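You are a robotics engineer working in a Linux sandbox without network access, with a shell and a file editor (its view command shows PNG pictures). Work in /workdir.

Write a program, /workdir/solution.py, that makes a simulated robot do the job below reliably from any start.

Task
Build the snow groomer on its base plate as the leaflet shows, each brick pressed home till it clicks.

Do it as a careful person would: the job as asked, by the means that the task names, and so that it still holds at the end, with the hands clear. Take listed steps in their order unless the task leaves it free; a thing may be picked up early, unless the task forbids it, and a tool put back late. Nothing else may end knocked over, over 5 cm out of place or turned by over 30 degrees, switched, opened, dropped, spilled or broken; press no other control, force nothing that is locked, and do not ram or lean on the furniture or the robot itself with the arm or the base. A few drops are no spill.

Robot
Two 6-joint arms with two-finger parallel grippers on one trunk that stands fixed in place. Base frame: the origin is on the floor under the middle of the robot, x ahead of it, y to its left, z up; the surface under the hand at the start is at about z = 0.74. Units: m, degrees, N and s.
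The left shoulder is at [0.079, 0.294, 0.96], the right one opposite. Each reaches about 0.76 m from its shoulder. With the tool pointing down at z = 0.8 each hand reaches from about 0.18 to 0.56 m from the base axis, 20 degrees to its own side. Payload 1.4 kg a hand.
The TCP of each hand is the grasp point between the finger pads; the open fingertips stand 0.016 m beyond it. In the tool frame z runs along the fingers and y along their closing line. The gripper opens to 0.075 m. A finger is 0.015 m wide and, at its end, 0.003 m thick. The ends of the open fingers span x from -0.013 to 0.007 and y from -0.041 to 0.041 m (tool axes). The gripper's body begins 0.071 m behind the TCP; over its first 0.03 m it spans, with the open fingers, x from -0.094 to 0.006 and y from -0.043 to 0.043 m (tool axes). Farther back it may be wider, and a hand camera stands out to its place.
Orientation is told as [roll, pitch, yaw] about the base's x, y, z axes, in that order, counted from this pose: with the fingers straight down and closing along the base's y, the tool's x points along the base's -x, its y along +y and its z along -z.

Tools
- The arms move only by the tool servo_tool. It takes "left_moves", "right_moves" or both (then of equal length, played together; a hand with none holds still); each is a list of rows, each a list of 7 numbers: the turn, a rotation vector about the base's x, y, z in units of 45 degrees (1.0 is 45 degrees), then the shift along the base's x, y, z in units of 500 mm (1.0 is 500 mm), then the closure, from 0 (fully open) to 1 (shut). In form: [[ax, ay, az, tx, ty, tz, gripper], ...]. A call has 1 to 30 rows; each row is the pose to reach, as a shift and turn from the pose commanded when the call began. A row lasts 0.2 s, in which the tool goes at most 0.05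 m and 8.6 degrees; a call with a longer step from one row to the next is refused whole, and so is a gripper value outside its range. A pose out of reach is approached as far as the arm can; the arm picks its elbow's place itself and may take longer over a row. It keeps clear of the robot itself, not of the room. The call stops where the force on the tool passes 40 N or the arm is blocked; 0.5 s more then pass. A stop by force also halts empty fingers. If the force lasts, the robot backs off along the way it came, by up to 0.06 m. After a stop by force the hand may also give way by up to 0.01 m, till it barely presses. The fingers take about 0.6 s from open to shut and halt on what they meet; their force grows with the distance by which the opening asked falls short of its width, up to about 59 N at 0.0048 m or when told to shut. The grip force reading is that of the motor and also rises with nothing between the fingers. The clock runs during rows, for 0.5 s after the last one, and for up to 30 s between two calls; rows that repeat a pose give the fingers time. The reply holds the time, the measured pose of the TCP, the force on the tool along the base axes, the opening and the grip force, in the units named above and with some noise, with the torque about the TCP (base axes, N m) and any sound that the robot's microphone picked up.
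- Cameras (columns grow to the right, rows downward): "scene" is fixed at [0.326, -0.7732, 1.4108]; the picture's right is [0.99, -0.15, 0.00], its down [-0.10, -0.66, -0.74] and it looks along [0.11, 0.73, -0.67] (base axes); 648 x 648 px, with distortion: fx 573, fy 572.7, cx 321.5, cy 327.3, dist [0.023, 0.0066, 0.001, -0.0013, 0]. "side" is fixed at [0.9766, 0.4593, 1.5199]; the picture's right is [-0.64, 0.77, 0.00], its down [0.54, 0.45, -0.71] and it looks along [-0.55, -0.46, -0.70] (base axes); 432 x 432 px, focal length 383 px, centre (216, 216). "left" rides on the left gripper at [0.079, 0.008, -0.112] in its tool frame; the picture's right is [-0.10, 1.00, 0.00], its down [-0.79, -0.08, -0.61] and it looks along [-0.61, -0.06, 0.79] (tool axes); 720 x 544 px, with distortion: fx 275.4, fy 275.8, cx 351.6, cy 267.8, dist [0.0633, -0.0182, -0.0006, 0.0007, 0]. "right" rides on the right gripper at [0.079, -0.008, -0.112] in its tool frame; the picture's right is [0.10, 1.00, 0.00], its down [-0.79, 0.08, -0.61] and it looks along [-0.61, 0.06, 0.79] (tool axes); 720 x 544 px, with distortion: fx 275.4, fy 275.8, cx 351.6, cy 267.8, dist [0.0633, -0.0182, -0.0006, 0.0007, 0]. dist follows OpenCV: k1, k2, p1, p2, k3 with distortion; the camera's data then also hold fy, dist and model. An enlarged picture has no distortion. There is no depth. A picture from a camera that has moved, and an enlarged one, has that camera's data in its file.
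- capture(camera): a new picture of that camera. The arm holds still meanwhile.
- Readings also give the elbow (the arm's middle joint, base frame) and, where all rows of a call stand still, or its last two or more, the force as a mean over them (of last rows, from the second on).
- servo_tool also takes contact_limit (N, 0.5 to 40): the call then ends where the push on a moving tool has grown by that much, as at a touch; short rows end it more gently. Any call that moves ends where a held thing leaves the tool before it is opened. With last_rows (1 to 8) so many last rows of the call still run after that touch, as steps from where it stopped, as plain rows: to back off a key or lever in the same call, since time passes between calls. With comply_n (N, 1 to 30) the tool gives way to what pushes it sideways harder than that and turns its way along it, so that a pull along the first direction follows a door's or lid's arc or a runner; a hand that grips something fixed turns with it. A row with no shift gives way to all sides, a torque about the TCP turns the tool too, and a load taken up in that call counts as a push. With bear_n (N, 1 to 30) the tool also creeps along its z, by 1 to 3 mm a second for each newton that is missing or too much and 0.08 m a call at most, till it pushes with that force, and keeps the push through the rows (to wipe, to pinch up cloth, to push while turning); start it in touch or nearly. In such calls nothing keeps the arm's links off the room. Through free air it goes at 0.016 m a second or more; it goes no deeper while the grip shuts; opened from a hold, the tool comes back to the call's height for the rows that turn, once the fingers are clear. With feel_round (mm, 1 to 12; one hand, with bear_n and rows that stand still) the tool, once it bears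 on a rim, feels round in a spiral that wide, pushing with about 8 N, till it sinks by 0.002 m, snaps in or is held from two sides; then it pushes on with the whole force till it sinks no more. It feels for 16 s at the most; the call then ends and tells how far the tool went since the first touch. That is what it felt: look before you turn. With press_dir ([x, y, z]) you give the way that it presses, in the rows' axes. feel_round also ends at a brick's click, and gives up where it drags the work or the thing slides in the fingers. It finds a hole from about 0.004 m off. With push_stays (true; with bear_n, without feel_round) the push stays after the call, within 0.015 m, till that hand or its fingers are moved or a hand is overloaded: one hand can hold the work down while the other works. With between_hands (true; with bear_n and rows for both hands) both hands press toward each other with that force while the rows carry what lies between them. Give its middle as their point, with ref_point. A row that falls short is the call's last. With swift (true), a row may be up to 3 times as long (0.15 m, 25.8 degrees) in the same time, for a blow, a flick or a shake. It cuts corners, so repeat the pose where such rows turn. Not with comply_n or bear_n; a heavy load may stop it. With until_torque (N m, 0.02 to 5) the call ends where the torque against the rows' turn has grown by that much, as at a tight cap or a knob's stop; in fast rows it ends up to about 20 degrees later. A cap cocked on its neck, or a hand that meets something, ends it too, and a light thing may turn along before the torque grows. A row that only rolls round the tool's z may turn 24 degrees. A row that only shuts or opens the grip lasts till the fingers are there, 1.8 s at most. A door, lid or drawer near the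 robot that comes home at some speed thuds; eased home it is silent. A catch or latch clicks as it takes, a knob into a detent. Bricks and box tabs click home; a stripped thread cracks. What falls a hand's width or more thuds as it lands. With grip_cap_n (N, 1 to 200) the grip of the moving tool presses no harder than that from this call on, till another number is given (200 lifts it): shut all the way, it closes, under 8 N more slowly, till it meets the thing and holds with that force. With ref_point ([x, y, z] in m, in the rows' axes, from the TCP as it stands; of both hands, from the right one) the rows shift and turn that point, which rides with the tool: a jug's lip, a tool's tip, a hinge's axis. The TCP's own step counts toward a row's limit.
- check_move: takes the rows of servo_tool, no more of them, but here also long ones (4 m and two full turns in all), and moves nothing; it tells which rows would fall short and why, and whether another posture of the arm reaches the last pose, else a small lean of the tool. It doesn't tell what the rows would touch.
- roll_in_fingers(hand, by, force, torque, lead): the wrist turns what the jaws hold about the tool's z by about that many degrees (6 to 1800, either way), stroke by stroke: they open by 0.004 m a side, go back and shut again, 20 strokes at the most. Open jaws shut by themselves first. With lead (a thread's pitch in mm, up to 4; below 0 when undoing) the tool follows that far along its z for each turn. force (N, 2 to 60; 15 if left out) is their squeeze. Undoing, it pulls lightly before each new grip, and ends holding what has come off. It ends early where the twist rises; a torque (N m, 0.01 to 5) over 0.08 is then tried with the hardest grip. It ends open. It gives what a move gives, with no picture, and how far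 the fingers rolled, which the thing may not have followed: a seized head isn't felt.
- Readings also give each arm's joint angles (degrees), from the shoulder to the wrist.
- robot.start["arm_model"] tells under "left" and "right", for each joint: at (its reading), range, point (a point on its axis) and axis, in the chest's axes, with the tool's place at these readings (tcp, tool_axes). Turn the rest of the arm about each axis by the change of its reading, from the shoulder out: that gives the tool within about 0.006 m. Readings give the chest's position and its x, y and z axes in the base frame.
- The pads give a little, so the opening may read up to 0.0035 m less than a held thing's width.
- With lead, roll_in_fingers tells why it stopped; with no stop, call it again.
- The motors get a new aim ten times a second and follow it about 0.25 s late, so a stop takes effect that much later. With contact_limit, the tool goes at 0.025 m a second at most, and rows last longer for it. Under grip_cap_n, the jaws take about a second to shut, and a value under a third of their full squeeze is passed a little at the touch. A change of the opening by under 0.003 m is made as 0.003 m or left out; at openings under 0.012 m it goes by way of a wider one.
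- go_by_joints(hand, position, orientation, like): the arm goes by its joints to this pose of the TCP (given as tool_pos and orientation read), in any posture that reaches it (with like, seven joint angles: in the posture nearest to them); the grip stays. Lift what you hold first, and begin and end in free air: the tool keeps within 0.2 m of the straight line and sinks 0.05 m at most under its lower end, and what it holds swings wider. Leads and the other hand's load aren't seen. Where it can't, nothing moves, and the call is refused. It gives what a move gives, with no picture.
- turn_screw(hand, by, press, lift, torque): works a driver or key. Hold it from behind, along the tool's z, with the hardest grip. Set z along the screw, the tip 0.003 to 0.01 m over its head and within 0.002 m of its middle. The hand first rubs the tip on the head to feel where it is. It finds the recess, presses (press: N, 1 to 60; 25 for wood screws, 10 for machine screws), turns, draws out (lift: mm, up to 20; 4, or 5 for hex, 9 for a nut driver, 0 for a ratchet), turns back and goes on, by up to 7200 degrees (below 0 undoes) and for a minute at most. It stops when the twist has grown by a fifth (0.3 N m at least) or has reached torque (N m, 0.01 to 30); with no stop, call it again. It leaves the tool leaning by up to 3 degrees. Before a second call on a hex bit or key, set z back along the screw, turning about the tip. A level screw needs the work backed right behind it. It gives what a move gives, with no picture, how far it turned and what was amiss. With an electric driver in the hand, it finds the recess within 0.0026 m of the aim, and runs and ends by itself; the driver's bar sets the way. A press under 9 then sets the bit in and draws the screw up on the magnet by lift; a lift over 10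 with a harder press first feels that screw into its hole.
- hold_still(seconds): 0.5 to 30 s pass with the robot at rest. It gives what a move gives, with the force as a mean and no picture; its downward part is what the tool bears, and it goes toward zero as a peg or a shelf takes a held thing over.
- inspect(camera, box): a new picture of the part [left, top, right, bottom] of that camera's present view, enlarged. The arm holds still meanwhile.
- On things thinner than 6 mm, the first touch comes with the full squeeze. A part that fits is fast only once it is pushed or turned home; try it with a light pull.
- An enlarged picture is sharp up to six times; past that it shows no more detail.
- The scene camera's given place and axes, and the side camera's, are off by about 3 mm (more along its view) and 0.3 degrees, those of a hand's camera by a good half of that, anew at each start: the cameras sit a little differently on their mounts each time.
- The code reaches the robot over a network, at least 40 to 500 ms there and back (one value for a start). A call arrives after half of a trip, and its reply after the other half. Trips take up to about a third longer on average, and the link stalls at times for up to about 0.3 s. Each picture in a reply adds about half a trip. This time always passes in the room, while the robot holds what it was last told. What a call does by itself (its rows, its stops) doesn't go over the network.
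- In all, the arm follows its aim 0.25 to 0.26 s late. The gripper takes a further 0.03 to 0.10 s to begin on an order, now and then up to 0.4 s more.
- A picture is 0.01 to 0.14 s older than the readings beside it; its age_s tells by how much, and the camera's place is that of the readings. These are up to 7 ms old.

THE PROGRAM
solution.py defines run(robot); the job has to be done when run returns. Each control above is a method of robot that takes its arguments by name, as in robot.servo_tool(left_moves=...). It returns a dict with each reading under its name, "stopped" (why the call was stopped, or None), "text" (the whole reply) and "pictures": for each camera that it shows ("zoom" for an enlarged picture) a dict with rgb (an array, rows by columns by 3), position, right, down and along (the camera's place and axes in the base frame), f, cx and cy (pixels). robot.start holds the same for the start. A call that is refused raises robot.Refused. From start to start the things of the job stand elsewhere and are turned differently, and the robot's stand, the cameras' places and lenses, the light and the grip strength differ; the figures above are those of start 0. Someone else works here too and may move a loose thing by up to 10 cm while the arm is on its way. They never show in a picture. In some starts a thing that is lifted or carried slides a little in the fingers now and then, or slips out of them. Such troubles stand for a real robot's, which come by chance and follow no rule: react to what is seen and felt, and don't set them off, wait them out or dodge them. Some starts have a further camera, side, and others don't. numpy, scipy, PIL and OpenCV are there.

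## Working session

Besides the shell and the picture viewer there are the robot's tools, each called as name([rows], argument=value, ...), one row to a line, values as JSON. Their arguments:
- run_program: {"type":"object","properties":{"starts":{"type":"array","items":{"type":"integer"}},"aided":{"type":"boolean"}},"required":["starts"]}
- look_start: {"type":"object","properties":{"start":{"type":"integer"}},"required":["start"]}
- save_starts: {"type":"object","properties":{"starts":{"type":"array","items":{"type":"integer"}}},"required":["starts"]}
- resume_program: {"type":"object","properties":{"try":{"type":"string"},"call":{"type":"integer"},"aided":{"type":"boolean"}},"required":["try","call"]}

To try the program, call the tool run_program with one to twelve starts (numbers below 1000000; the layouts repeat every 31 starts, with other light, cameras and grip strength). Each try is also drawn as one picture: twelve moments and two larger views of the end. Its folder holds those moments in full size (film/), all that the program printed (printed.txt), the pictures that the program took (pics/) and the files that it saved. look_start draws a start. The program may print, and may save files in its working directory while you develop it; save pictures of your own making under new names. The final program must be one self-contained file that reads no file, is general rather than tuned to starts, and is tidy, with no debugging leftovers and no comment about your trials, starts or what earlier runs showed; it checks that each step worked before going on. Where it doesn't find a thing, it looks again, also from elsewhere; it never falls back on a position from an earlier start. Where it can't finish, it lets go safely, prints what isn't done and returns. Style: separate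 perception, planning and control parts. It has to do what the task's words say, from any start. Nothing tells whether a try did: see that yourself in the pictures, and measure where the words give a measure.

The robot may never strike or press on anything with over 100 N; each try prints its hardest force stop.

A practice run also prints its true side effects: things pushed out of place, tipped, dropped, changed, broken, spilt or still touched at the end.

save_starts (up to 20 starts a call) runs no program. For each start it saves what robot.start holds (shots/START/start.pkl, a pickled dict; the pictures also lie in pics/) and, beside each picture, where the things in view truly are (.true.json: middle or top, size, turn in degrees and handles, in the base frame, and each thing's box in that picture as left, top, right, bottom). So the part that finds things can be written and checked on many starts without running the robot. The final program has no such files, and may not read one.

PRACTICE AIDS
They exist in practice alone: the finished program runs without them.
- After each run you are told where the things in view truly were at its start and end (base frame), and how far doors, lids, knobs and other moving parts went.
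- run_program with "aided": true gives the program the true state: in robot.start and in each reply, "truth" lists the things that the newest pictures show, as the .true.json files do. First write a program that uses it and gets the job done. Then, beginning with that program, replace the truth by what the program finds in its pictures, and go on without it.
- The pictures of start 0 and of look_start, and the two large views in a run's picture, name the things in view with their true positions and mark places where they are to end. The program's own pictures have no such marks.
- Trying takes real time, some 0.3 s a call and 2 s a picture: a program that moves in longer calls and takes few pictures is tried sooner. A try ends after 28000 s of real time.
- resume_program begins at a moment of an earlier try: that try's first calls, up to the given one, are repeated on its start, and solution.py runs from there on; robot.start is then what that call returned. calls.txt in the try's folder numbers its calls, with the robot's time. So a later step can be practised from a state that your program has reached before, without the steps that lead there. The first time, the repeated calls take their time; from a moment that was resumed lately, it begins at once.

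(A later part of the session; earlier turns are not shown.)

```bash
cd /workdir; cat src/a_geometry.py src/b_bricks.py src/c_vision.py
```

```text
"""Builds the snow groomer of the leaflet on its base plate."""
import functools
import itertools
from dataclasses import dataclass, field, replace

import cv2
import numpy as np
from scipy.optimize import least_squares, linear_sum_assignment
from scipy.spatial import ConvexHull
from scipy.spatial.transform import Rotation

# ======================================================================================
# Geometry
# ======================================================================================

UP = np.array([0.0, 0.0, 1.0])
NO_POINTS = np.zeros((0, 3))
TOOL_DOWN = np.diag([-1.0, 1.0, -1.0])


def unit(v):
    return v / np.maximum(np.linalg.norm(v, axis=-1, keepdims=True), 1e-12)


def outward(azimuth):
    return np.stack([np.cos(azimuth), np.sin(azimuth), 0 * azimuth], -1)


def wrap(angle, period=2 * np.pi):
    return (angle + period / 2) % period - period / 2


def frame(position=(0, 0, 0), rotation=None):
    pose = np.eye(4)
    pose[:3, 3] = position
    if rotation is not None:
        pose[:3, :3] = rotation
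    return pose


def turn(vector):
    return cv2.Rodrigues(np.asarray(vector, float))[0]


def rotvec(rotation):
    return Rotation.from_matrix(rotation[:3, :3]).as_rotvec()


def twist(v):
    """The pose with shift v[:3] and rotation vector v[3:6]."""
    return frame(v[:3], turn(v[3:6]))


def twists(rows):
    poses = np.tile(np.eye(4), (len(rows), 1, 1))
    poses[:, :3, :3], poses[:, :3, 3] = Rotation.from_rotvec(rows[:, 3:]).as_matrix(), rows[:, :3]
    return poses


def untwist(pose):
    return np.r_[pose[:3, 3], rotvec(pose)]


def upright(x, y, z, yaw):
    return frame((x, y, z), turn(UP * yaw))


def yaw_of(pose):
    return np.arctan2(pose[1, 0] - pose[0, 1], pose[0, 0] + pose[1, 1])


def tilt_of(pose):
    return np.arccos(np.clip(pose[2, 2], -1, 1))


def inv(pose):
    return frame(-pose[:3, :3].T @ pose[:3, 3], pose[:3, :3].T)


def apply(pose, points):
    return np.asarray(points) @ pose[:3, :3].T + pose[:3, 3]


def shifted(pose, shift):
    """One pose or a stack of them, moved along the base's axes."""
    moved = np.array(pose, float)
    moved[..., :3, 3] += shift
    return moved


def raised(pose, height):
    return shifted(pose, UP * height)


def displacement(a, b):
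    """The shift and the turn, in the base's axes, that take the first pose to the second."""
    return np.r_[(b - a)[:3, 3], rotvec(b[:3, :3] @ a[:3, :3].T)]


def displaced(pose, by):
    return frame(pose[:3, 3] + by[:3], turn(by[3:]) @ pose[:3, :3])


def between(a, b, share):
    return displaced(a, share * displacement(a, b))


def tool_rotation(heading, tilt):
    """The fingers close across the heading and point along it by the tilt; the camera is behind them."""
    return turn(UP * heading) @ turn([0, -tilt, 0]) @ TOOL_DOWN


def gap(a, b):
    """Distance and angle between two poses."""
    return np.linalg.norm(displacement(a, b).reshape(2, 3), axis=1)


class Kinematics:
    """One arm's joints, from the arm model in the start readings. Angles are in radians."""

    def __init__(self, model, chest):
        used = [i for i, axis in enumerate(model["axis"]) if np.any(axis)]
        self.used = used
        self.at = np.radians(model["at"])[used]
        self.low, self.high = np.radians(model["range"])[used].T
        self.points = np.array(model["point"])[used] + chest
        self.axes = unit(np.array(model["axis"], float)[used])
        left, _, right = np.linalg.svd(np.array(model["tool_axes"]).T)
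        self.tool = frame(np.array(model["tcp"]) + chest, left @ right)
        base, shoulder, elbow, wrist, roll = self.points[:5]
        self.base = base[:2]
        self.shoulder = np.array([np.linalg.norm(shoulder[:2] - base[:2]), shoulder[2]])
        self.upper, self.fore = np.linalg.norm(elbow - shoulder), np.linalg.norm(wrist - elbow)
        centre = roll + self.axes[4] * ((wrist - roll) @ self.axes[4])
        self.drop = np.linalg.norm(centre - wrist)
        self.centre = apply(inv(self.tool), centre)
        self.signs = np.array([self.axes[0, 2], 1, 1, 1,
                               np.sign(self.axes[4, :2] @ (shoulder - base)[:2]),
                               np.sign(self.axes[5] @ self.tool[:3, 2])])
        self.zero = np.zeros(6)
        self.zero = self.at - self.inverse(self.tool)

    def forward(self, q):
        pose = np.eye(4)
        for point, axis, angle in zip(self.points, self.axes, q - self.at):
            rotation = turn(axis * angle)
            pose = pose @ frame(point - rotation @ point, rotation)
        return pose @ self.tool

    def torques(self, q, wrench):
        """The joint torques with which the tool exerts this force and this torque about the TCP."""
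        pose = self.forward(q)
        return np.array([displacement(pose, self.forward(q + step)) for step in 1e-5 * np.eye(6)]) @ wrench / 1e-5

    def inverse(self, pose):
        """Joint angles (elbow up) for one pose or a stack of them; NaN where out of reach."""
        x, z = pose[..., :3, 0], pose[..., :3, 2]
        centre = pose[..., :3, :3] @ self.centre + pose[..., :3, 3]
        out = centre[..., :2] - self.base
        azimuth = np.arctan2(out[..., 1], out[..., 0])
        radial = outward(azimuth)
        normal = np.cross(UP, radial)
        pitch = np.arctan2((z * radial).sum(-1), z[..., 2]) % (2 * np.pi)
        roll = np.arcsin(np.clip((z * normal).sum(-1), -1, 1))
        back = unit(np.cross(normal, z))
        spin = np.arctan2((np.cross(back, x) * z).sum(-1), (back * x).sum(-1))
        r = np.linalg.norm(out, axis=-1) - self.drop * np.sin(pitch) - self.shoulder[0]
        h = centre[..., 2] - self.drop * np.cos(pitch) - self.shoulder[1]
        cosine = (r * r + h * h - self.upper ** 2 - self.fore ** 2) / (2 * self.upper * self.fore)
        bend = np.arccos(np.where(abs(cosine) <= 1, cosine, np.nan))
        lean = np.arctan2(r, h) - np.arctan2(self.fore * np.sin(bend), self.upper + self.fore * np.cos(bend))
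        return np.stack([azimuth, lean, bend, pitch - lean - bend, roll, spin], -1) * self.signs + self.zero


# ======================================================================================
# The bricks, the leaflet and the hand
# ======================================================================================

PITCH, BRICK, THIN = 0.016, 0.0192, 0.0064
STUD_HEIGHT, STUD_RADIUS, STUD_BORE = 0.0042, 0.00463, 0.00292
PLAY = 0.00025      # a side stands this far inside its grid line, and its lower edge as far up
LIP = 0.0069        # height of the low side of a slope


def hull_planes(points):
    return ConvexHull(points).equations


def line_samples(a, b, step):
    count = max(2, int(np.linalg.norm(b - a) / step))
    share = (np.arange(count)[:, None] + 0.5) / count
    return a + share * (b - a), np.tile(unit(b - a), (count, 1))


def ring_samples(centres, radius, count):
    a = 2 * np.pi * (np.arange(count) + 0.5) / count
    ring, along = np.c_[np.cos(a), np.sin(a), 0 * a], np.c_[-np.sin(a), np.cos(a), 0 * a]
    return (np.asarray(centres)[:, None] + radius * ring).reshape(-1, 3), np.tile(along, (len(centres), 1))


class Shape:
    """A kind of brick. Its origin is the middle of its underside; a slope falls toward +x."""

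    def __init__(self, name, colour, nx, ny, height=BRICK, form="box"):
        self.name, self.colour, self.height, self.form = name, colour, height, form
        self.half = np.array([nx, ny]) * PITCH / 2 - PLAY
        self.radius = self.half[0] if form == "round" else np.linalg.norm(self.half)
        self.period = 2 * np.pi if form == "slope" else np.pi / 2 if nx == ny else np.pi
        if form == "round" and nx == 1:
            self.period = np.pi / 6
        self.turns = np.array([upright(0, 0, 0, a) for a in np.arange(0, 2 * np.pi - 0.01, self.period)])
        self.studs = np.array([[(i - (nx - 1) / 2) * PITCH, (j - (ny - 1) / 2) * PITCH, height]
                               for i in range(1 if form == "slope" else nx) for j in range(ny)])
        hx, hy = self.half
        if form == "round":
            self.corners = ring_samples([[0, 0, PLAY], [0, 0, height]], hx, 24)[0]
            body = [ring_samples([[0, 0, z]], hx, 16 * nx + 12) for z in (PLAY, height)]
        else:
            section = [(-hx, PLAY), (hx, PLAY), (hx, height), (-hx, height)]
            if form == "slope":
                section[2:3] = [(hx, LIP), (0, height)]
            ends = np.array([[[x, y, z] for x, z in section] for y in (-hy, hy)])
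            self.corners = ends.reshape(-1, 3)
            edges = list(zip(*ends)) + [(end[i - 1], end[i]) for end in ends for i in range(len(end))]
            body = [line_samples(a, b, 0.002) for a, b in edges]
        self.planes = hull_planes(self.corners)
        tops = self.studs + UP * STUD_HEIGHT
        rings = [ring_samples(tops, STUD_RADIUS, 12), ring_samples(tops, STUD_BORE, 12),
                 ring_samples(self.studs, STUD_RADIUS, 12)]
        self.points = np.vstack([p for p, _ in body + rings])
        self.tangents = np.vstack([t for _, t in body + rings])
        self.on_body = np.arange(len(self.points)) < sum(len(p) for p, _ in body)
        self.outline = np.vstack([self.corners, ring_samples(tops, STUD_RADIUS, 8)[0]])

    def __repr__(self):
        return self.name


BASE_PLATE = Shape("base plate", "blue", 12, 8, THIN)
GREY_2X4 = Shape("grey 2x4 brick", "grey", 2, 4)
BLACK_2X4 = Shape("black 2x4 brick", "black", 2, 4)
WHITE_2X4 = Shape("white 2x4 brick", "white", 2, 4)
RED_2X6 = Shape("red 2x6 brick", "red", 2, 6)
RED_PLATE = Shape("red 2x4 plate", "red", 2, 4, THIN)
YELLOW_1X2 = Shape("yellow 1x2 brick", "yellow", 1, 2)
YELLOW_SLOPE = Shape("yellow 2x4 slope", "yellow", 2, 4, form="slope")
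RED_SLOPE = Shape("red 2x4 slope", "red", 2, 4, form="slope")
BLACK_SLOPE = Shape("black 2x2 slope", "black", 2, 2, form="slope")
GREY_ROUND = Shape("grey round brick", "grey", 1, 1, form="round")
ORANGE_ROUND = Shape("orange round brick", "orange", 2, 2, form="round")


@dataclass(eq=False)
class Seat:
    """Where the leaflet puts a brick: its middle in studs from the plate's corner stud."""
    step: int
    shape: Shape
    u: float
    v: float
    level: float
    turned: float = 0

    @property
    def pose(self):
        return upright((self.u - 5.5) * PITCH, (self.v - 3.5) * PITCH, THIN + self.level * BRICK,
                       np.radians(self.turned))


LEAFLET = [
    Seat(2, GREY_2X4, 0.5, 3.5, 0), Seat(2, YELLOW_SLOPE, 10.5, 3.5, 0),
    Seat(3, BLACK_SLOPE, 7.5, 1.5, 0), Seat(3, BLACK_SLOPE, 7.5, 5.5, 0),
    Seat(4, BLACK_2X4, 4.5, 1.5, 0, 90), Seat(4, BLACK_2X4, 4.5, 5.5, 0, 90),
    Seat(5, YELLOW_1X2, 7, 1.5, 1), Seat(5, YELLOW_1X2, 7, 5.5, 1), Seat(5, RED_2X6, 5.5, 3.5, 1),
    Seat(6, RED_2X6, 3.5, 3.5, 1),
    Seat(7, WHITE_2X4, 5.5, 3.5, 2),
    Seat(8, RED_PLATE, 5.5, 3.5, 3), Seat(8, RED_SLOPE, 3.5, 3.5, 2, 180),
    Seat(9, GREY_ROUND, 4, 2, 3), Seat(9, ORANGE_ROUND, 5.5, 3.5, 3 + THIN / BRICK),
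]

TABLE = 0.74        # about; the true height is measured
OPEN = 0.075
TIP = 0.016         # the fingertips' place along the tool's z
FINGER_POINT = np.array([0.0071, 0.0, 0.0138])       # between the fingers' corners that stand out in their camera
# Sections of a finger, from its tip up: z, least x, greatest x, thickness (tool frame).
FINGER = np.array([[TIP, -0.0055, 0.007, 0.0025], [-0.012, -0.030, 0.007, 0.0067],
                   [-0.033, -0.052, 0.008, 0.016], [-0.060, -0.097, 0.009, 0.028]])


def box_points(low, high, step=1.0):
    axes = [np.linspace(a, b, int((b - a) / step) + 2) for a, b in zip(low, high)]
    return np.array(list(itertools.product(*axes)))


# The gripper's body, the wrist motor, the camera's arm and the camera (tool frame).
HAND = np.vstack([box_points((-0.097, -0.055, -0.1), (0.009, 0.055, -0.06), 0.041),
                  box_points((-0.135, -0.03, -0.2), (-0.07, 0.03, -0.14)),
                  box_points((0.0, -0.008, -0.131), (0.075, 0.008, -0.13), 0.02),
                  apply(frame((0.086, 0, -0.122), turn([0, -0.66, 0])),
                        box_points((-0.011, -0.019, -0.011), (0.011, 0.019, 0.011), 0.02))])


def hand_blocks(opening, grown):
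    """Corner points of the convex pieces of the hand that its own camera sees."""
    fingers = [np.array([[x, side * (opening / 2 + y), z + grown] for z, x0, x1, thick in FINGER[i:i + 2]
                         for x in (x0 - grown, x1 + grown) for y in (-grown / 2, thick + grown)])
               for side in (-1, 1) for i in range(len(FINGER) - 1)]
    return fingers + [box_points((-0.097, -0.06, -0.12), (0.009 + grown, 0.06, -0.06 + grown))]


@functools.lru_cache(None)
def hand_points(narrowest, widest):
    """Points on the hand while the fingers move between two openings."""
    points = []
    for z in TIP - np.array([0, 3, 6, 10, 14, 19, 25, 32, 40, 50, 62]) / 1000:
        x0, x1, thick = (np.interp(-z, -FINGER[:, 0], FINGER[:, i]) for i in (1, 2, 3))
        points += [[x, side * y, z] for x in np.linspace(x0, x1, 3 + int((x1 - x0) / 0.02))
                   for y in (narrowest / 2, widest / 2 + thick) for side in (-1, 1)]
    return np.vstack([points, HAND])


# ======================================================================================
# Perception: fitting known shapes to pictures
# ======================================================================================

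def camera_pose(picture):
    left, _, right = np.linalg.svd(np.c_[picture["right"], picture["down"], picture["along"]])
    return frame(picture["position"], left @ right)


class View:
    """An undistorted picture. `pose` is the camera's place in the frame that things are given in."""

    def __init__(self, picture):
        self.rgb = np.asarray(picture["rgb"], np.uint8)
        self.f = np.array([picture["f"], picture.get("fy", picture["f"])], float)
        self.c = np.array([picture["cx"], picture["cy"]], float)
        self.size = np.array(self.rgb.shape[1::-1])
        self.valid = np.ones(self.rgb.shape[:2], np.uint8)
        if np.any(picture.get("dist", 0)):
            matrix = np.array([[self.f[0], 0, self.c[0]], [0, self.f[1], self.c[1]], [0, 0, 1]])
            maps = cv2.initUndistortRectifyMap(matrix, np.array(picture["dist"], float), None, matrix,
                                               tuple(self.size), cv2.CV_32FC1)
            self.rgb = cv2.remap(self.rgb, *maps, cv2.INTER_CUBIC, borderMode=cv2.BORDER_REPLICATE)
            self.valid = cv2.remap(self.valid, *maps, cv2.INTER_NEAREST)
        self.pose = self.told = camera_pose(picture)
        self.smooth = cv2.GaussianBlur(self.rgb.astype(np.float32) + 12, (0, 0), 0.8)
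        self.log = cv2.GaussianBlur(np.log(self.rgb.astype(np.float32) + 12), (0, 0), 0.8)
        self.blockers = []      # convex things that ride with the camera, as planes in its frame
        self.hand_mask = np.zeros(self.valid.shape, bool)
        self.leeway = np.array([0.03, 0.03, 0.01, 0.02, 0.02, 0.2])     # how far off things may seem in it
        self._fields = {}

    @property
    def eye(self):
        return self.pose[:3, 3]

    def pixels(self, local):
        return local[..., :2] / np.maximum(local[..., 2:], 1e-3) * self.f + self.c

    def project(self, points):
        return self.pixels(apply(inv(self.pose), points))

    def onto_level(self, pixels, z):
        rays = np.concatenate([(pixels - self.c) / self.f, np.ones_like(pixels[..., :1])], -1) @ self.pose[:3, :3].T
        return self.eye + rays * (z - self.eye[2]) / np.minimum(rays[..., 2:], -1e-6)

    def inside(self, pixels, border=3):
        return ((pixels >= border) & (pixels < self.size - 1 - border)).all(-1)

    def at(self, image, pixels):
        column, row = np.moveaxis(np.clip(pixels + 0.5, 0, self.size - 1).astype(int), -1, 0)
        return image[row, column]

    def scale(self, point):
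        """Pixels to a metre at that point."""
        return self.f[0] / max(apply(inv(self.pose), point)[2], 0.03)

    def edge_field(self, blur):
        """Edge directions as doubled-angle vectors of length up to 1, whatever the contrast."""
        blur = 2 ** (round(2 * np.log2(max(blur, 0.5))) / 2)
        if not self._fields:
            gx, gy = cv2.Sobel(self.log, -1, 1, 0) / 8, cv2.Sobel(self.log, -1, 0, 1) / 8
            power = (gx * gx + gy * gy).sum(2)
            weight = 1 / (power + 0.015 ** 2 + 3 * np.median(power))
            self._fields[0] = np.dstack([(gx * gx - gy * gy).sum(2) * weight, 2 * (gx * gy).sum(2) * weight])
        if blur not in self._fields:
            doubled = cv2.GaussianBlur(self._fields[0], (0, 0), blur) * max(1, blur / 1.5) ** 0.7
            doubled[[0, -1]] = doubled[:, [0, -1]] = 0
            self._fields[blur] = doubled
        return self._fields[blur]


def behind_planes(planes, points, eye):
    """Which points a convex body hides from the eye."""
    height = points @ planes[:, :3].T + planes[:, 3] + 0.00005
    rate = (eye - points) @ planes[:, :3].T
    rate[abs(rate) < 1e-9] = 1e-9
    reach = -height / rate
    enter = np.where(rate < 0, reach, 0).max(1).clip(0)
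    return enter < np.where(rate > 0, reach, 1).min(1).clip(None, 1)


def behind_studs(studs, points, eye):
    """Which points the studs on one top face hide from the eye."""
    hidden = np.zeros(len(points), bool)
    ray = eye - points
    rise = np.where(abs(ray[:, 2]) < 1e-9, 1e-9, ray[:, 2])
    ends = np.sort((studs[0, 2] + np.array([0, STUD_HEIGHT - 0.0001]) - points[:, 2:]) / rise[:, None]).clip(0, 1)
    low = np.flatnonzero(ends[:, 1] > ends[:, 0])
    flat, offset = ray[low, None, :2], studs[None, :, :2] - points[low, None, :2]
    share = ((offset * flat).sum(2) / ((flat * flat).sum(2) + 1e-12)).clip(ends[low, :1], ends[low, 1:])
    hidden[low] = (((offset - share[..., None] * flat) ** 2).sum(2) < (STUD_RADIUS - 0.0002) ** 2).any(1)
    return hidden


def hidden_by(view, points, others):
    """Which points lie behind the other things, given as (shape, pose), or behind the hand."""
    hidden = np.zeros(len(points), bool)
    for shape, pose in others:
        local, eye = apply(inv(pose), points), apply(inv(pose), view.eye)
        hidden |= behind_planes(shape.planes, local, eye) | behind_studs(shape.studs, local, eye)
    local = apply(inv(view.pose), points)
    for planes in view.blockers:
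        hidden |= behind_planes(planes, local, np.zeros(3))
    return hidden


class Edges:
    """The edge points of a rigid group of shapes that show in a view when it stands near `pose`."""

    def __init__(self, view, parts, pose, others=(), border=3):
        points, tangents, on_body, owner = [], [], [], []
        for index, (shape, place) in enumerate(parts):
            p, t, b = shape.points, shape.tangents, shape.on_body
            if shape.form == "round":
                eye = apply(inv(pose @ place), view.eye)
                side = unit(np.cross(UP, eye)) * shape.radius * 1.01
                for foot in (side, -side):
                    more, along = line_samples(foot, foot + UP * shape.height, 0.0015)
                    p, t, b = np.r_[p, more], np.r_[t, along], np.r_[b, np.ones(len(more), bool)]
            points.append(apply(place, p))
            tangents.append(t @ place[:3, :3].T)
            on_body.append(b)
            owner.append(np.full(len(p), index))
        points, tangents, on_body, owner = map(np.concatenate, (points, tangents, on_body, owner))
        world = apply(pose, points)
        seen = view.inside(view.project(world), border)
        seen[seen] = ~hidden_by(view, world[seen], [(s, pose @ p) for s, p in parts] + list(others))
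        self.view = view
        self.points, self.tangents, self.on_body, self.owner = points[seen], tangents[seen], on_body[seen], owner[seen]

    def __len__(self):
        return len(self.points)

    def _project(self, poses, pick=slice(None)):
        """Pixels and unit normals of the points, and the points in the camera's frame."""
        to_camera = inv(self.view.pose) @ poses
        rotation = np.swapaxes(to_camera[..., :3, :3], -1, -2)
        local = self.points[pick] @ rotation + to_camera[..., None, :3, 3]
        along = self.tangents[pick] @ rotation
        along = unit(along[..., :2] * local[..., 2:] - local[..., :2] * along[..., 2:])
        return self.view.pixels(local), along[..., ::-1] * [-1, 1], local

    def agreement(self, poses, blur=1.0, pick=slice(None)):
        """For each point, how well the picture's edge direction agrees with it (-1 to 1)."""
        pixels, normal, _ = self._project(poses, pick)
        doubled = self.view.at(self.view.edge_field(blur), pixels)
        nx, ny = normal[..., 0], normal[..., 1]
        return doubled[..., 0] * (nx * nx - ny * ny) + doubled[..., 1] * 2 * nx * ny

    def score(self, poses, blur=1.0, most=None):
        """Mean agreement for one pose or a stack; outlines and studs count alike."""
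        poses = np.asarray(poses)
        if poses.ndim == 3 and len(poses) > 1000:
            return np.concatenate([self.score(poses[i:i + 1000], blur, most) for i in range(0, len(poses), 1000)])
        total = np.zeros(poses.shape[:-2])
        for group in (np.flatnonzero(self.on_body), np.flatnonzero(~self.on_body)):
            if most and len(group) > most // 2:
                group = np.random.default_rng(0).choice(group, most // 2, replace=False)
            if len(group):
                total = total + self.agreement(poses, blur, group).sum(-1) / max(len(group), 12) / 2
        return total

    def slopes(self, pose):
        """How far each edge moves across itself in the picture by a twist of the pose."""
        _, normal, local = self._project(pose)
        flat = normal * self.view.f / local[:, 2:]
        by_shift = np.c_[flat, -(flat * local[:, :2]).sum(1) / local[:, 2]] @ (inv(self.view.pose) @ pose)[:3, :3]
        return np.c_[by_shift, np.cross(self.points, by_shift)]

    def equations(self, pose, reach):
        """The slopes, the offsets to the strongest edges within `reach` pixels, and their weights."""
        pixels, normal, _ = self._project(pose)
        steps = np.arange(-reach - 1, reach + 1.01, 0.5)
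        probe = (pixels[:, None] + normal[:, None] * steps[:, None]).astype(np.float32)
        profile = cv2.remap(self.view.smooth, probe[..., 0], probe[..., 1], cv2.INTER_CUBIC,
                            borderMode=cv2.BORDER_REPLICATE)
        slope = np.linalg.norm((profile[:, 2:] - profile[:, :-2]) / profile.mean(1, keepdims=True), axis=2)
        middle = slope[:, 1:-1]
        peaks = (middle >= slope[:, :-2]) & (middle > slope[:, 2:])
        merit = peaks * np.sqrt(middle) * np.exp(-0.5 * (steps[2:-2] / reach) ** 2)
        best, rows = merit.argmax(1), np.arange(len(self))
        a, b, c = slope[rows, best], slope[rows, best + 1], slope[rows, best + 2]
        offset = steps[2:-2][best] + (0.25 * (a - c) / np.minimum(a - 2 * b + c, -1e-9)).clip(-0.25, 0.25)
        weight = peaks[rows, best] * b * b / (b * b + 0.04 ** 2)
        return self.slopes(pose), offset, weight

    def climb(self, pose, leeway, size):
        """Moves the pose uphill on the blurred score, which reaches about `size` pixels, past the nearest edges."""
        slopes, random = self.slopes(pose), np.random.default_rng(0)
        spread = np.linalg.cholesky(np.linalg.inv(slopes.T @ slopes / len(self) / size ** 2 + np.diag(1 / np.square(leeway))))
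        moved = np.zeros(6)
        for share in (1, 1, 1, 0.7, 0.7, 0.5, 0.5, 0.35):
            steps = random.normal(size=(50, 6)) @ spread.T * share * 0.45
            tries = moved + np.r_[steps, -steps]
            merit = self.score(pose @ twists(tries), 0.7 * size * share, most=400) - 0.004 * ((tries / leeway) ** 2).sum(1)
            moved = tries[np.argsort(-merit)[:10]].mean(0)
        return pose @ twist(moved)


def refine(views, parts, pose, leeway, others=(), reaches=(4, 3, 2, 1.5, 1.5), prior=None):
    """Moves the pose till the edges fit; `leeway` holds six standard deviations in its own axes."""
    prior, stiffness = pose if prior is None else prior, np.diag(1 / np.square(leeway))
    edges = [e for e in (Edges(view, parts, pose, others) for view in views) if len(e) > 5]
    for reach in reaches if edges else ():
        slopes, offset, weight = map(np.concatenate, zip(*(e.equations(pose, reach) for e in edges)))
        pull, step = stiffness @ untwist(inv(pose) @ prior), np.zeros(6)
        for width in (reach, reach / 2, reach / 3):
            weighted = slopes.T * (weight / (1 + ((offset - slopes @ step) / width) ** 2) ** 2)
            step = np.linalg.solve(weighted @ slopes + stiffness, weighted @ offset + pull)
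        pose = pose @ twist(step)
    return pose


def match(view, parts, pose, others=()):
    edges = Edges(view, parts, pose, others)
    return float(edges.score(pose)) if len(edges) else 0.0


def pose_grid(pose, spans, steps):
    """All poses within the spans (three shifts, three turns, own axes) round a pose."""
    axes = [np.arange(-int(span / step + 0.5), int(span / step + 0.5) + 1) * step if span else [0.0]
            for span, step in zip(spans, steps)]
    return pose @ twists(np.stack(np.meshgrid(*axes, indexing="ij"), -1).reshape(-1, 6))


def search(view, parts, pose, spans, leeway, others=(), step=0.0015, tries=4):
    """The best-fitting pose within the spans round a guess, and its score."""
    edges = Edges(view, parts, pose, others)
    if len(edges) < 10:
        return pose, 0.0
    extent = max(np.sqrt(edges.points.var(0).sum()) * 1.2, 0.008)
    grid = pose_grid(pose, spans, [step] * 3 + [step / extent] * 3)
    blur = 0.55 * step * view.scale(pose[:3, 3])
    scores = edges.score(grid, blur, most=300)
    found = []
    for _ in range(tries):
        best = grid[scores.argmax()]
        start = edges.climb(best, leeway, max(2.0, 2 * blur))
        fitted = refine([view], parts, start, leeway, others, (max(2.5, blur), 2.5, 2, 1.5, 1.5), best)
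        found.append((fitted, match(view, parts, fitted, others)))
        apart = np.linalg.norm(grid[:, :3, 3] - best[:3, 3], axis=1) + extent * np.linalg.norm(
            grid[:, :3, :3] - best[:3, :3], axis=(1, 2)) / np.sqrt(2)
        scores[apart < 2.5 * step] = -np.inf
        if not np.isfinite(scores.max()):
            break
    return max(found, key=lambda f: f[1])


def alone(shape):
    return [(shape, np.eye(4))]


FREE = np.array([0.01, 0.01, 0.01, 0.1, 0.1, 0.1])
ON_TABLE = np.array([0.01, 0.01, 0.002, 0.005, 0.005, 0.2])
```

```bash
cd /workdir; cat src/d_survey.py
```

```text
# ======================================================================================
# Perception: finding things by their colour against the mat
# ======================================================================================

WORK_AREA = np.array([[0.15, -0.85], [0.95, 0.85]])     # least and greatest x and y that are looked at


def in_work_area(points):
    return ((points[..., :2] > WORK_AREA[0]) & (points[..., :2] < WORK_AREA[1])).all(-1)


def silhouette(view, points, grow=0):
    mask = np.zeros(view.valid.shape, np.uint8)
    if (apply(inv(view.pose), points)[:, 2] > 0.02).all():
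        hull = cv2.convexHull(np.round(view.project(points)).astype(np.int32))
        cv2.fillConvexPoly(mask, hull, 1)
        if grow:
            cv2.polylines(mask, [hull], True, 1, 2 * int(np.ceil(grow)))
    return mask > 0


def morph(mask, operation, size):
    kernel = cv2.getStructuringElement(cv2.MORPH_ELLIPSE, (int(size) | 1,) * 2)
    return cv2.morphologyEx(mask.astype(np.uint8), operation, kernel) > 0


def regions(mask):
    """The connected parts of a mask, largest first."""
    count, labels, stats, _ = cv2.connectedComponentsWithStats(mask.astype(np.uint8))
    return [labels == i for i in sorted(range(1, count), key=lambda i: -stats[i, 4])[:60] if stats[i, 4] >= 8]


def pixels_of(mask):
    return np.argwhere(mask)[:, ::-1].astype(float)


class Colours:
    """Sorts the pixels of a view by their tint, measured against the green of the mat."""

    def __init__(self, view, table, like=None):
        red, green, blue = np.moveaxis(view.log, 2, 0)
        tint, self.level = np.dstack([red - green, blue - green]), view.log.mean(2)
        grid = np.stack(np.meshgrid(*map(np.arange, view.size)), -1).astype(float)
        self.ground = view.onto_level(grid, table)
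        self.open = (view.valid > 0) & in_work_area(self.ground) & ~view.hand_mask
        green = self.open & (tint[..., 0] < -0.03) & (abs(tint[..., 1] + 0.33) < 0.2) & (self.level > 3.8)
        if green.sum() > 5000:
            self.mat_tint, self.mat_level = np.median(tint[green], axis=0), np.median(self.level[green])
        else:
            self.mat_tint, self.mat_level = (like.mat_tint, like.mat_level) if like else ((-0.14, -0.29), 4.8)
        a, b = np.moveaxis(tint - self.mat_tint, 2, 0)
        self.mat = self.open & (np.hypot(a, 0.8 * b) < 0.1) & (self.level > self.mat_level - 0.9)
        rest = self.open & ~self.mat
        self.kinds = {"blue": rest & (b - a > 0.27) & (a < 0.04), "red": rest & (a > 0.42) & (b > -0.2 * a),
                      "warm": rest & (a > 0.15) & (b < -0.2 * a - 0.1)}
        self.kinds["plain"] = rest & ~np.any(list(self.kinds.values()), axis=0)


def fit_outline(view, shape, pose, mask):
    """Moves the pose till the shape's silhouette has the extent of the mask in all directions."""
    angles = np.arange(32) * np.pi / 16
    ways = np.array([np.cos(angles), np.sin(angles)])
    extent = (pixels_of(mask) @ ways).max(0) - 0.6      # blur spreads a patch
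    per_mm = view.scale(pose[:3, 3]) / 1000

    def misfit(x):
        drawn = (view.project(apply(pose @ twist(x), shape.outline)) @ ways).max(0)
        return np.r_[(drawn - extent) / per_mm, x / view.leeway]

    return pose @ twist(least_squares(misfit, np.zeros(6), x_scale=view.leeway, loss="cauchy", f_scale=2.5).x)


def fit_model(view, parts, guesses, others=(), span=0.006):
    """The pose and score of the plate with what is built on it; the studs repeat, so their neighbours are tried."""
    def weighed(pose):
        edges = Edges(view, parts, pose, others)
        return ((edges.agreement(pose) - 0.3) * (1 + edges.on_body)).sum() if len(edges) else -np.inf, pose

    poses = [search(view, parts, pose, [span, span, 0, 0, 0, 4 * span], FREE, others, step=0.002, tries=2)[0] for pose in guesses]
    fits = [weighed(pose) for pose in poses + [refine([view], parts, pose, FREE, others) for pose in guesses]]
    evidence, best = max(fits, key=lambda fit: fit[0])
    for _ in range(3 if span > 0.004 else 0):
        fits = [weighed(refine([view], parts, best @ frame((u * PITCH, v * PITCH, 0)), FREE, others))
                for u, v in itertools.product((-1, 0, 1), repeat=2) if u or v]
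        more, other = max(fits, key=lambda fit: fit[0])
        if more < evidence + 10:
            break
        evidence, best = more, other
    return best, match(view, parts, best, others)


def plate_guesses(view, colours, table, bridge):
    """Poses of the plate that the blue patches of a view suggest; gaps of `bridge` pixels don't part a patch."""
    blue = morph(colours.kinds["blue"], cv2.MORPH_OPEN, 3)
    for patch in regions(morph(blue, cv2.MORPH_CLOSE, bridge))[:4]:
        ground = view.onto_level(pixels_of(patch), table + THIN)
        centre, sides, angle = cv2.minAreaRect(ground[:, :2].astype(np.float32))
        if 0.13 < max(sides) < 0.29 and 0.08 < min(sides) < 0.2:
            guess = upright(*centre, table, np.radians(angle + 90 * (sides[0] < sides[1])))
            yield fit_outline(view, BASE_PLATE, guess, patch)


def find_plate(camera, wide, world):
    """The pose of the plate that a wide view shows and the enlarged view that it was fitted in, or None."""
    colours, bridge = Colours(wide, world.table), 25 if world.built else 7
    for guess in plate_guesses(wide, colours, world.table, bridge):
        view = camera.look(apply(guess, BASE_PLATE.corners * 1.25), 160)
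        close = plate_guesses(view, Colours(view, world.table, colours), world.table, bridge * view.f[0] / wide.f[0])
        guess = next(close, guess)
        ends = guess @ BASE_PLATE.turns
        if not world.built:
            ends = [min(ends, key=lambda end: 0 if world.plate is None else gap(end, world.plate)[1])]
        pose, score = max((fit_model(view, world.model(), [end]) for end in ends), key=lambda fit: fit[1])
        if score > 0.6:
            return pose, view


KINDS = {"red": "red", "yellow": "warm", "orange": "warm", "black": "plain", "grey": "plain", "white": "plain"}
SHADES = {"black": -1.33, "grey": -0.23, "white": 0.31}       # log brightness against the mat's


@dataclass(eq=False)
class Find:
    """A brick seen in a view; `shade` tells black, grey and white ones of one shape apart."""
    shape: Shape
    pose: np.ndarray
    score: float
    shade: float


def covered(view, things, grow):
    """The pixels on which these things, given as (shape, pose), show."""
    mask = np.zeros(view.valid.shape, bool)
    for shape, pose in things:
        mask |= silhouette(view, apply(pose, shape.outline), grow * view.scale(pose[:3, 3]))
    return mask


def patches(view, colours, known, grow):
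    """The patches on the mat that the known things don't account for, as (kind of colour, mask)."""
    taken, found = covered(view, known, grow), []
    calm = colours.mat | taken | view.hand_mask
    for kind in ("red", "warm", "plain"):
        for patch in regions(morph(colours.kinds[kind] & ~taken, cv2.MORPH_OPEN, 3)):
            ground = colours.ground[patch]
            per_mm = view.scale(ground.mean(0)) / 1000
            ring = morph(patch, cv2.MORPH_DILATE, 9 + 8 * per_mm) & ~morph(patch, cv2.MORPH_DILATE, 5)
            thick = cv2.distanceTransform(patch.astype(np.uint8), cv2.DIST_L2, 3).max() + 0.5
            if (80 < patch.sum() / per_mm ** 2 < 16000 and thick / per_mm > 3.5 and np.ptp(ground, axis=0).max() < 0.3
                    and colours.mat[ring].mean() > 0.25 and calm[ring].mean() > 0.4):
                found.append((kind, patch))
    return found


def shade_of(view, colours, shape, pose):
    """How bright the brick is against the mat round it. A face may glare, so the darker parts count more."""
    body = silhouette(view, apply(pose, shape.corners * 0.92))
    ring = silhouette(view, apply(pose, shape.outline), 0.02 * view.scale(pose[:3, 3])) & colours.mat
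    ground = np.percentile(colours.level[ring], 70) if ring.any() else colours.mat_level
    return np.percentile(colours.level[body], (10, 75)) @ (0.6, 0.4) - ground if body.any() else 0.0


def shades_in(view, bricks, table):
    """The shades of those bricks that a wide view shows whole, by brick."""
    colours, shades = Colours(view, table), {}
    for brick in bricks:
        pixels = view.project(apply(brick.pose, brick.shape.corners))
        if view.inside(pixels, 8).all() and view.at(colours.open, pixels).all():
            pose, score = search(view, alone(brick.shape), brick.pose, [0.014, 0.014, 0, 0, 0, 0], NEARBY, step=0.002, tries=2)
            if score > 0.35 and not is_gone(view, colours, brick.shape, pose):
                shades[brick] = shade_of(view, colours, brick.shape, pose)
    return shades


def fit_patch(view, colours, patch, shapes, table, others):
    """The brick, of these shapes and standing on the table, that fits a patch best."""
    ground = view.onto_level(pixels_of(patch), table + BRICK / 2)
    middle, extent = ground.mean(0), np.linalg.norm(ground - ground.mean(0), axis=1).max()
    finds = []
    for shape in shapes:
        guess = upright(*view.onto_level(pixels_of(patch).mean(0), table + shape.height / 2)[:2], table, 0)
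        span = np.clip(extent - shape.radius, 0.008, 0.03)
        whirl = 0 if len(shape.studs) == 1 else shape.period / 2
        pose, score = search(view, alone(shape), guess, [span, span, 0, 0, 0, whirl], ON_TABLE, others, step=0.002)
        mask = silhouette(view, apply(pose, shape.corners)) & colours.open
        if mask.any():
            score += 0.3 * (mask[patch].mean() - 1) - 0.8 * colours.mat[mask].mean()
            finds.append(Find(shape, pose, score, shade_of(view, colours, shape, pose)))
    return max(finds, key=lambda find: find.score, default=None)


def build_of(shape):
    return (KINDS[shape.colour], shape.form, shape.height, *shape.half)


def alike(a, b):
    """Whether two shapes differ in nothing but their shade."""
    return build_of(a) == build_of(b)


def is_gone(view, colours, shape, pose):
    """Whether a view shows bare mat where the brick should be."""
    mask = silhouette(view, apply(pose, shape.corners))
    return mask.sum() > 20 and colours.mat[mask].mean() > 0.8


def find_bricks(camera, wide, colours, world, wanted):
    """The missing bricks that show in a wide view at places that are `wanted`; each is looked at closely."""
    shapes = world.missing()
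    spots = [wide.onto_level(pixels_of(patch), world.table + BRICK / 2)
             for kind, patch in patches(wide, colours, world.things(), 0.009)
             if any(KINDS[shape.colour] == kind for shape in shapes) and wide.inside(pixels_of(patch), 2).all()]
    spots = sorted((spot for spot in spots if wanted(spot.mean(0))), key=lambda spot: np.linalg.norm(spot[0] - wide.eye))
    finds = []
    while spots:
        view = camera.look(spots[0], wide.scale(spots[0][0]) * 0.33)
        shown = [spot is spots[0] or view.inside(view.project(spot), 12).all() for spot in spots]
        middles = np.array([spot.mean(0) for spot, seen in zip(spots, shown) if seen])
        spots = [spot for spot, seen in zip(spots, shown) if not seen]
        close, tried = Colours(view, world.table, colours), np.zeros(view.valid.shape, bool)
        for _ in range(3):
            known = world.things() + [(find.shape, find.pose) for find in finds]
            for kind, patch in patches(view, close, known, 0.004):
                middle = view.onto_level(pixels_of(patch).mean(0), world.table + BRICK / 2)
                if tried[patch].mean() < 0.9 and np.linalg.norm(middles - middle, axis=1).min() < 0.05:
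                    fitting = {build_of(shape): shape for shape in shapes if KINDS[shape.colour] == kind}.values()
                    find = fit_patch(view, close, patch, fitting, world.table, known)
                    if find and find.score > 0.5:
                        finds.append(find)
                    else:
                        tried |= patch
    return finds


NEARBY = np.array([0.01, 0.01, 0.004, 0.015, 0.015, 0.2])
FALLEN = np.array([0.01, 0.01, 0.002, 0.1, 0.1, 0.2])
SEATED = np.array([0.0003, 0.0003, 0.0003, 0.003, 0.003, 0.003])
IN_FINGERS = np.array([0.002, 0.002, 0.002, 0.02, 0.02, 0.02])


def fit_near(view, shape, pose, span, others):
    """The pose and score of a brick that is thought to lie within `span` of this pose."""
    whirl = 0 if len(shape.studs) == 1 else min(0.2, 15 * span)
    return search(view, alone(shape), pose, [span, span, 0, 0, 0, whirl], NEARBY, others)


def elsewhere(view, shape, pose, others):
    """Where a brick is if a view plainly shows that it doesn't have this pose, else None."""
    there = match(view, alone(shape), refine([view], alone(shape), pose, SEATED, others), others)
    better, score = search(view, alone(shape), pose, [0.006, 0.006, 0.004, 0, 0, 0.1], NEARBY, others, step=0.002)
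    return better if there < 0.15 or score > max(there + 0.15, 0.45) else None


def fit_held(view, shape, held, sure):
    """The pose in the tool's frame and the score of a brick in the fingers; `sure` is the score that it last had."""
    pose = refine([view], alone(shape), view.tool @ held, IN_FINGERS)
    fits = [(pose, match(view, alone(shape), pose))]
    edges = Edges(view, alone(shape), pose)
    if fits[0][1] < sure - 0.08 and len(edges) > 10:
        grid = pose_grid(view.tool, [0.01, 0.003, 0.01, 0, 0.35, 0], [0.0015, 0.0015, 0.0015, 1, 0.07, 1]) @ held
        for index in np.argsort(-edges.score(grid, 0.0008 * view.scale(pose[:3, 3]), most=200))[:12:3]:
            pose = refine([view], alone(shape), grid[index], 2 * IN_FINGERS, reaches=(7, 5, 3, 2, 1.5, 1.5))
            fits.append((pose, match(view, alone(shape), pose)))
    pose, score = max(fits, key=lambda fit: fit[1])
    return inv(view.tool) @ pose, score


def sits_as_before(view, shape, held):
    """Whether the edges of a brick in the fingers still show where they did."""
    pose = view.tool @ held
    edges = Edges(view, alone(shape), pose)
    fitted = refine([view], alone(shape), pose, IN_FINGERS)
    if len(edges) < 10 or edges.score(fitted) < 0.45:
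        return False
    moved = edges.slopes(pose) @ untwist(inv(pose) @ fitted)
    return np.sqrt(np.mean(moved ** 2)) < max(1.0, 0.0002 * view.scale(pose[:3, 3]))


def find_strays(view, shape, last, world):
    """Where a brick that fell from this pose seems to be, best first."""
    things, finds, tinted = world.things(), [], Colours(view, world.table).kinds[KINDS[shape.colour]]
    for drop in np.arange(0, last[2, 3] - world.table + 0.003, 0.005):
        pose, score = search(view, alone(shape), raised(last, -drop), [0.024, 0.024, 0, 0, 0, 0.3], FALLEN, things, step=0.002)
        mask = silhouette(view, apply(pose, shape.corners))
        if score > 0.5 and tinted[mask].mean() > 0.5:
            finds.append(Find(shape, pose, score, 0))
    return sorted(finds, key=lambda find: -find.score)
```

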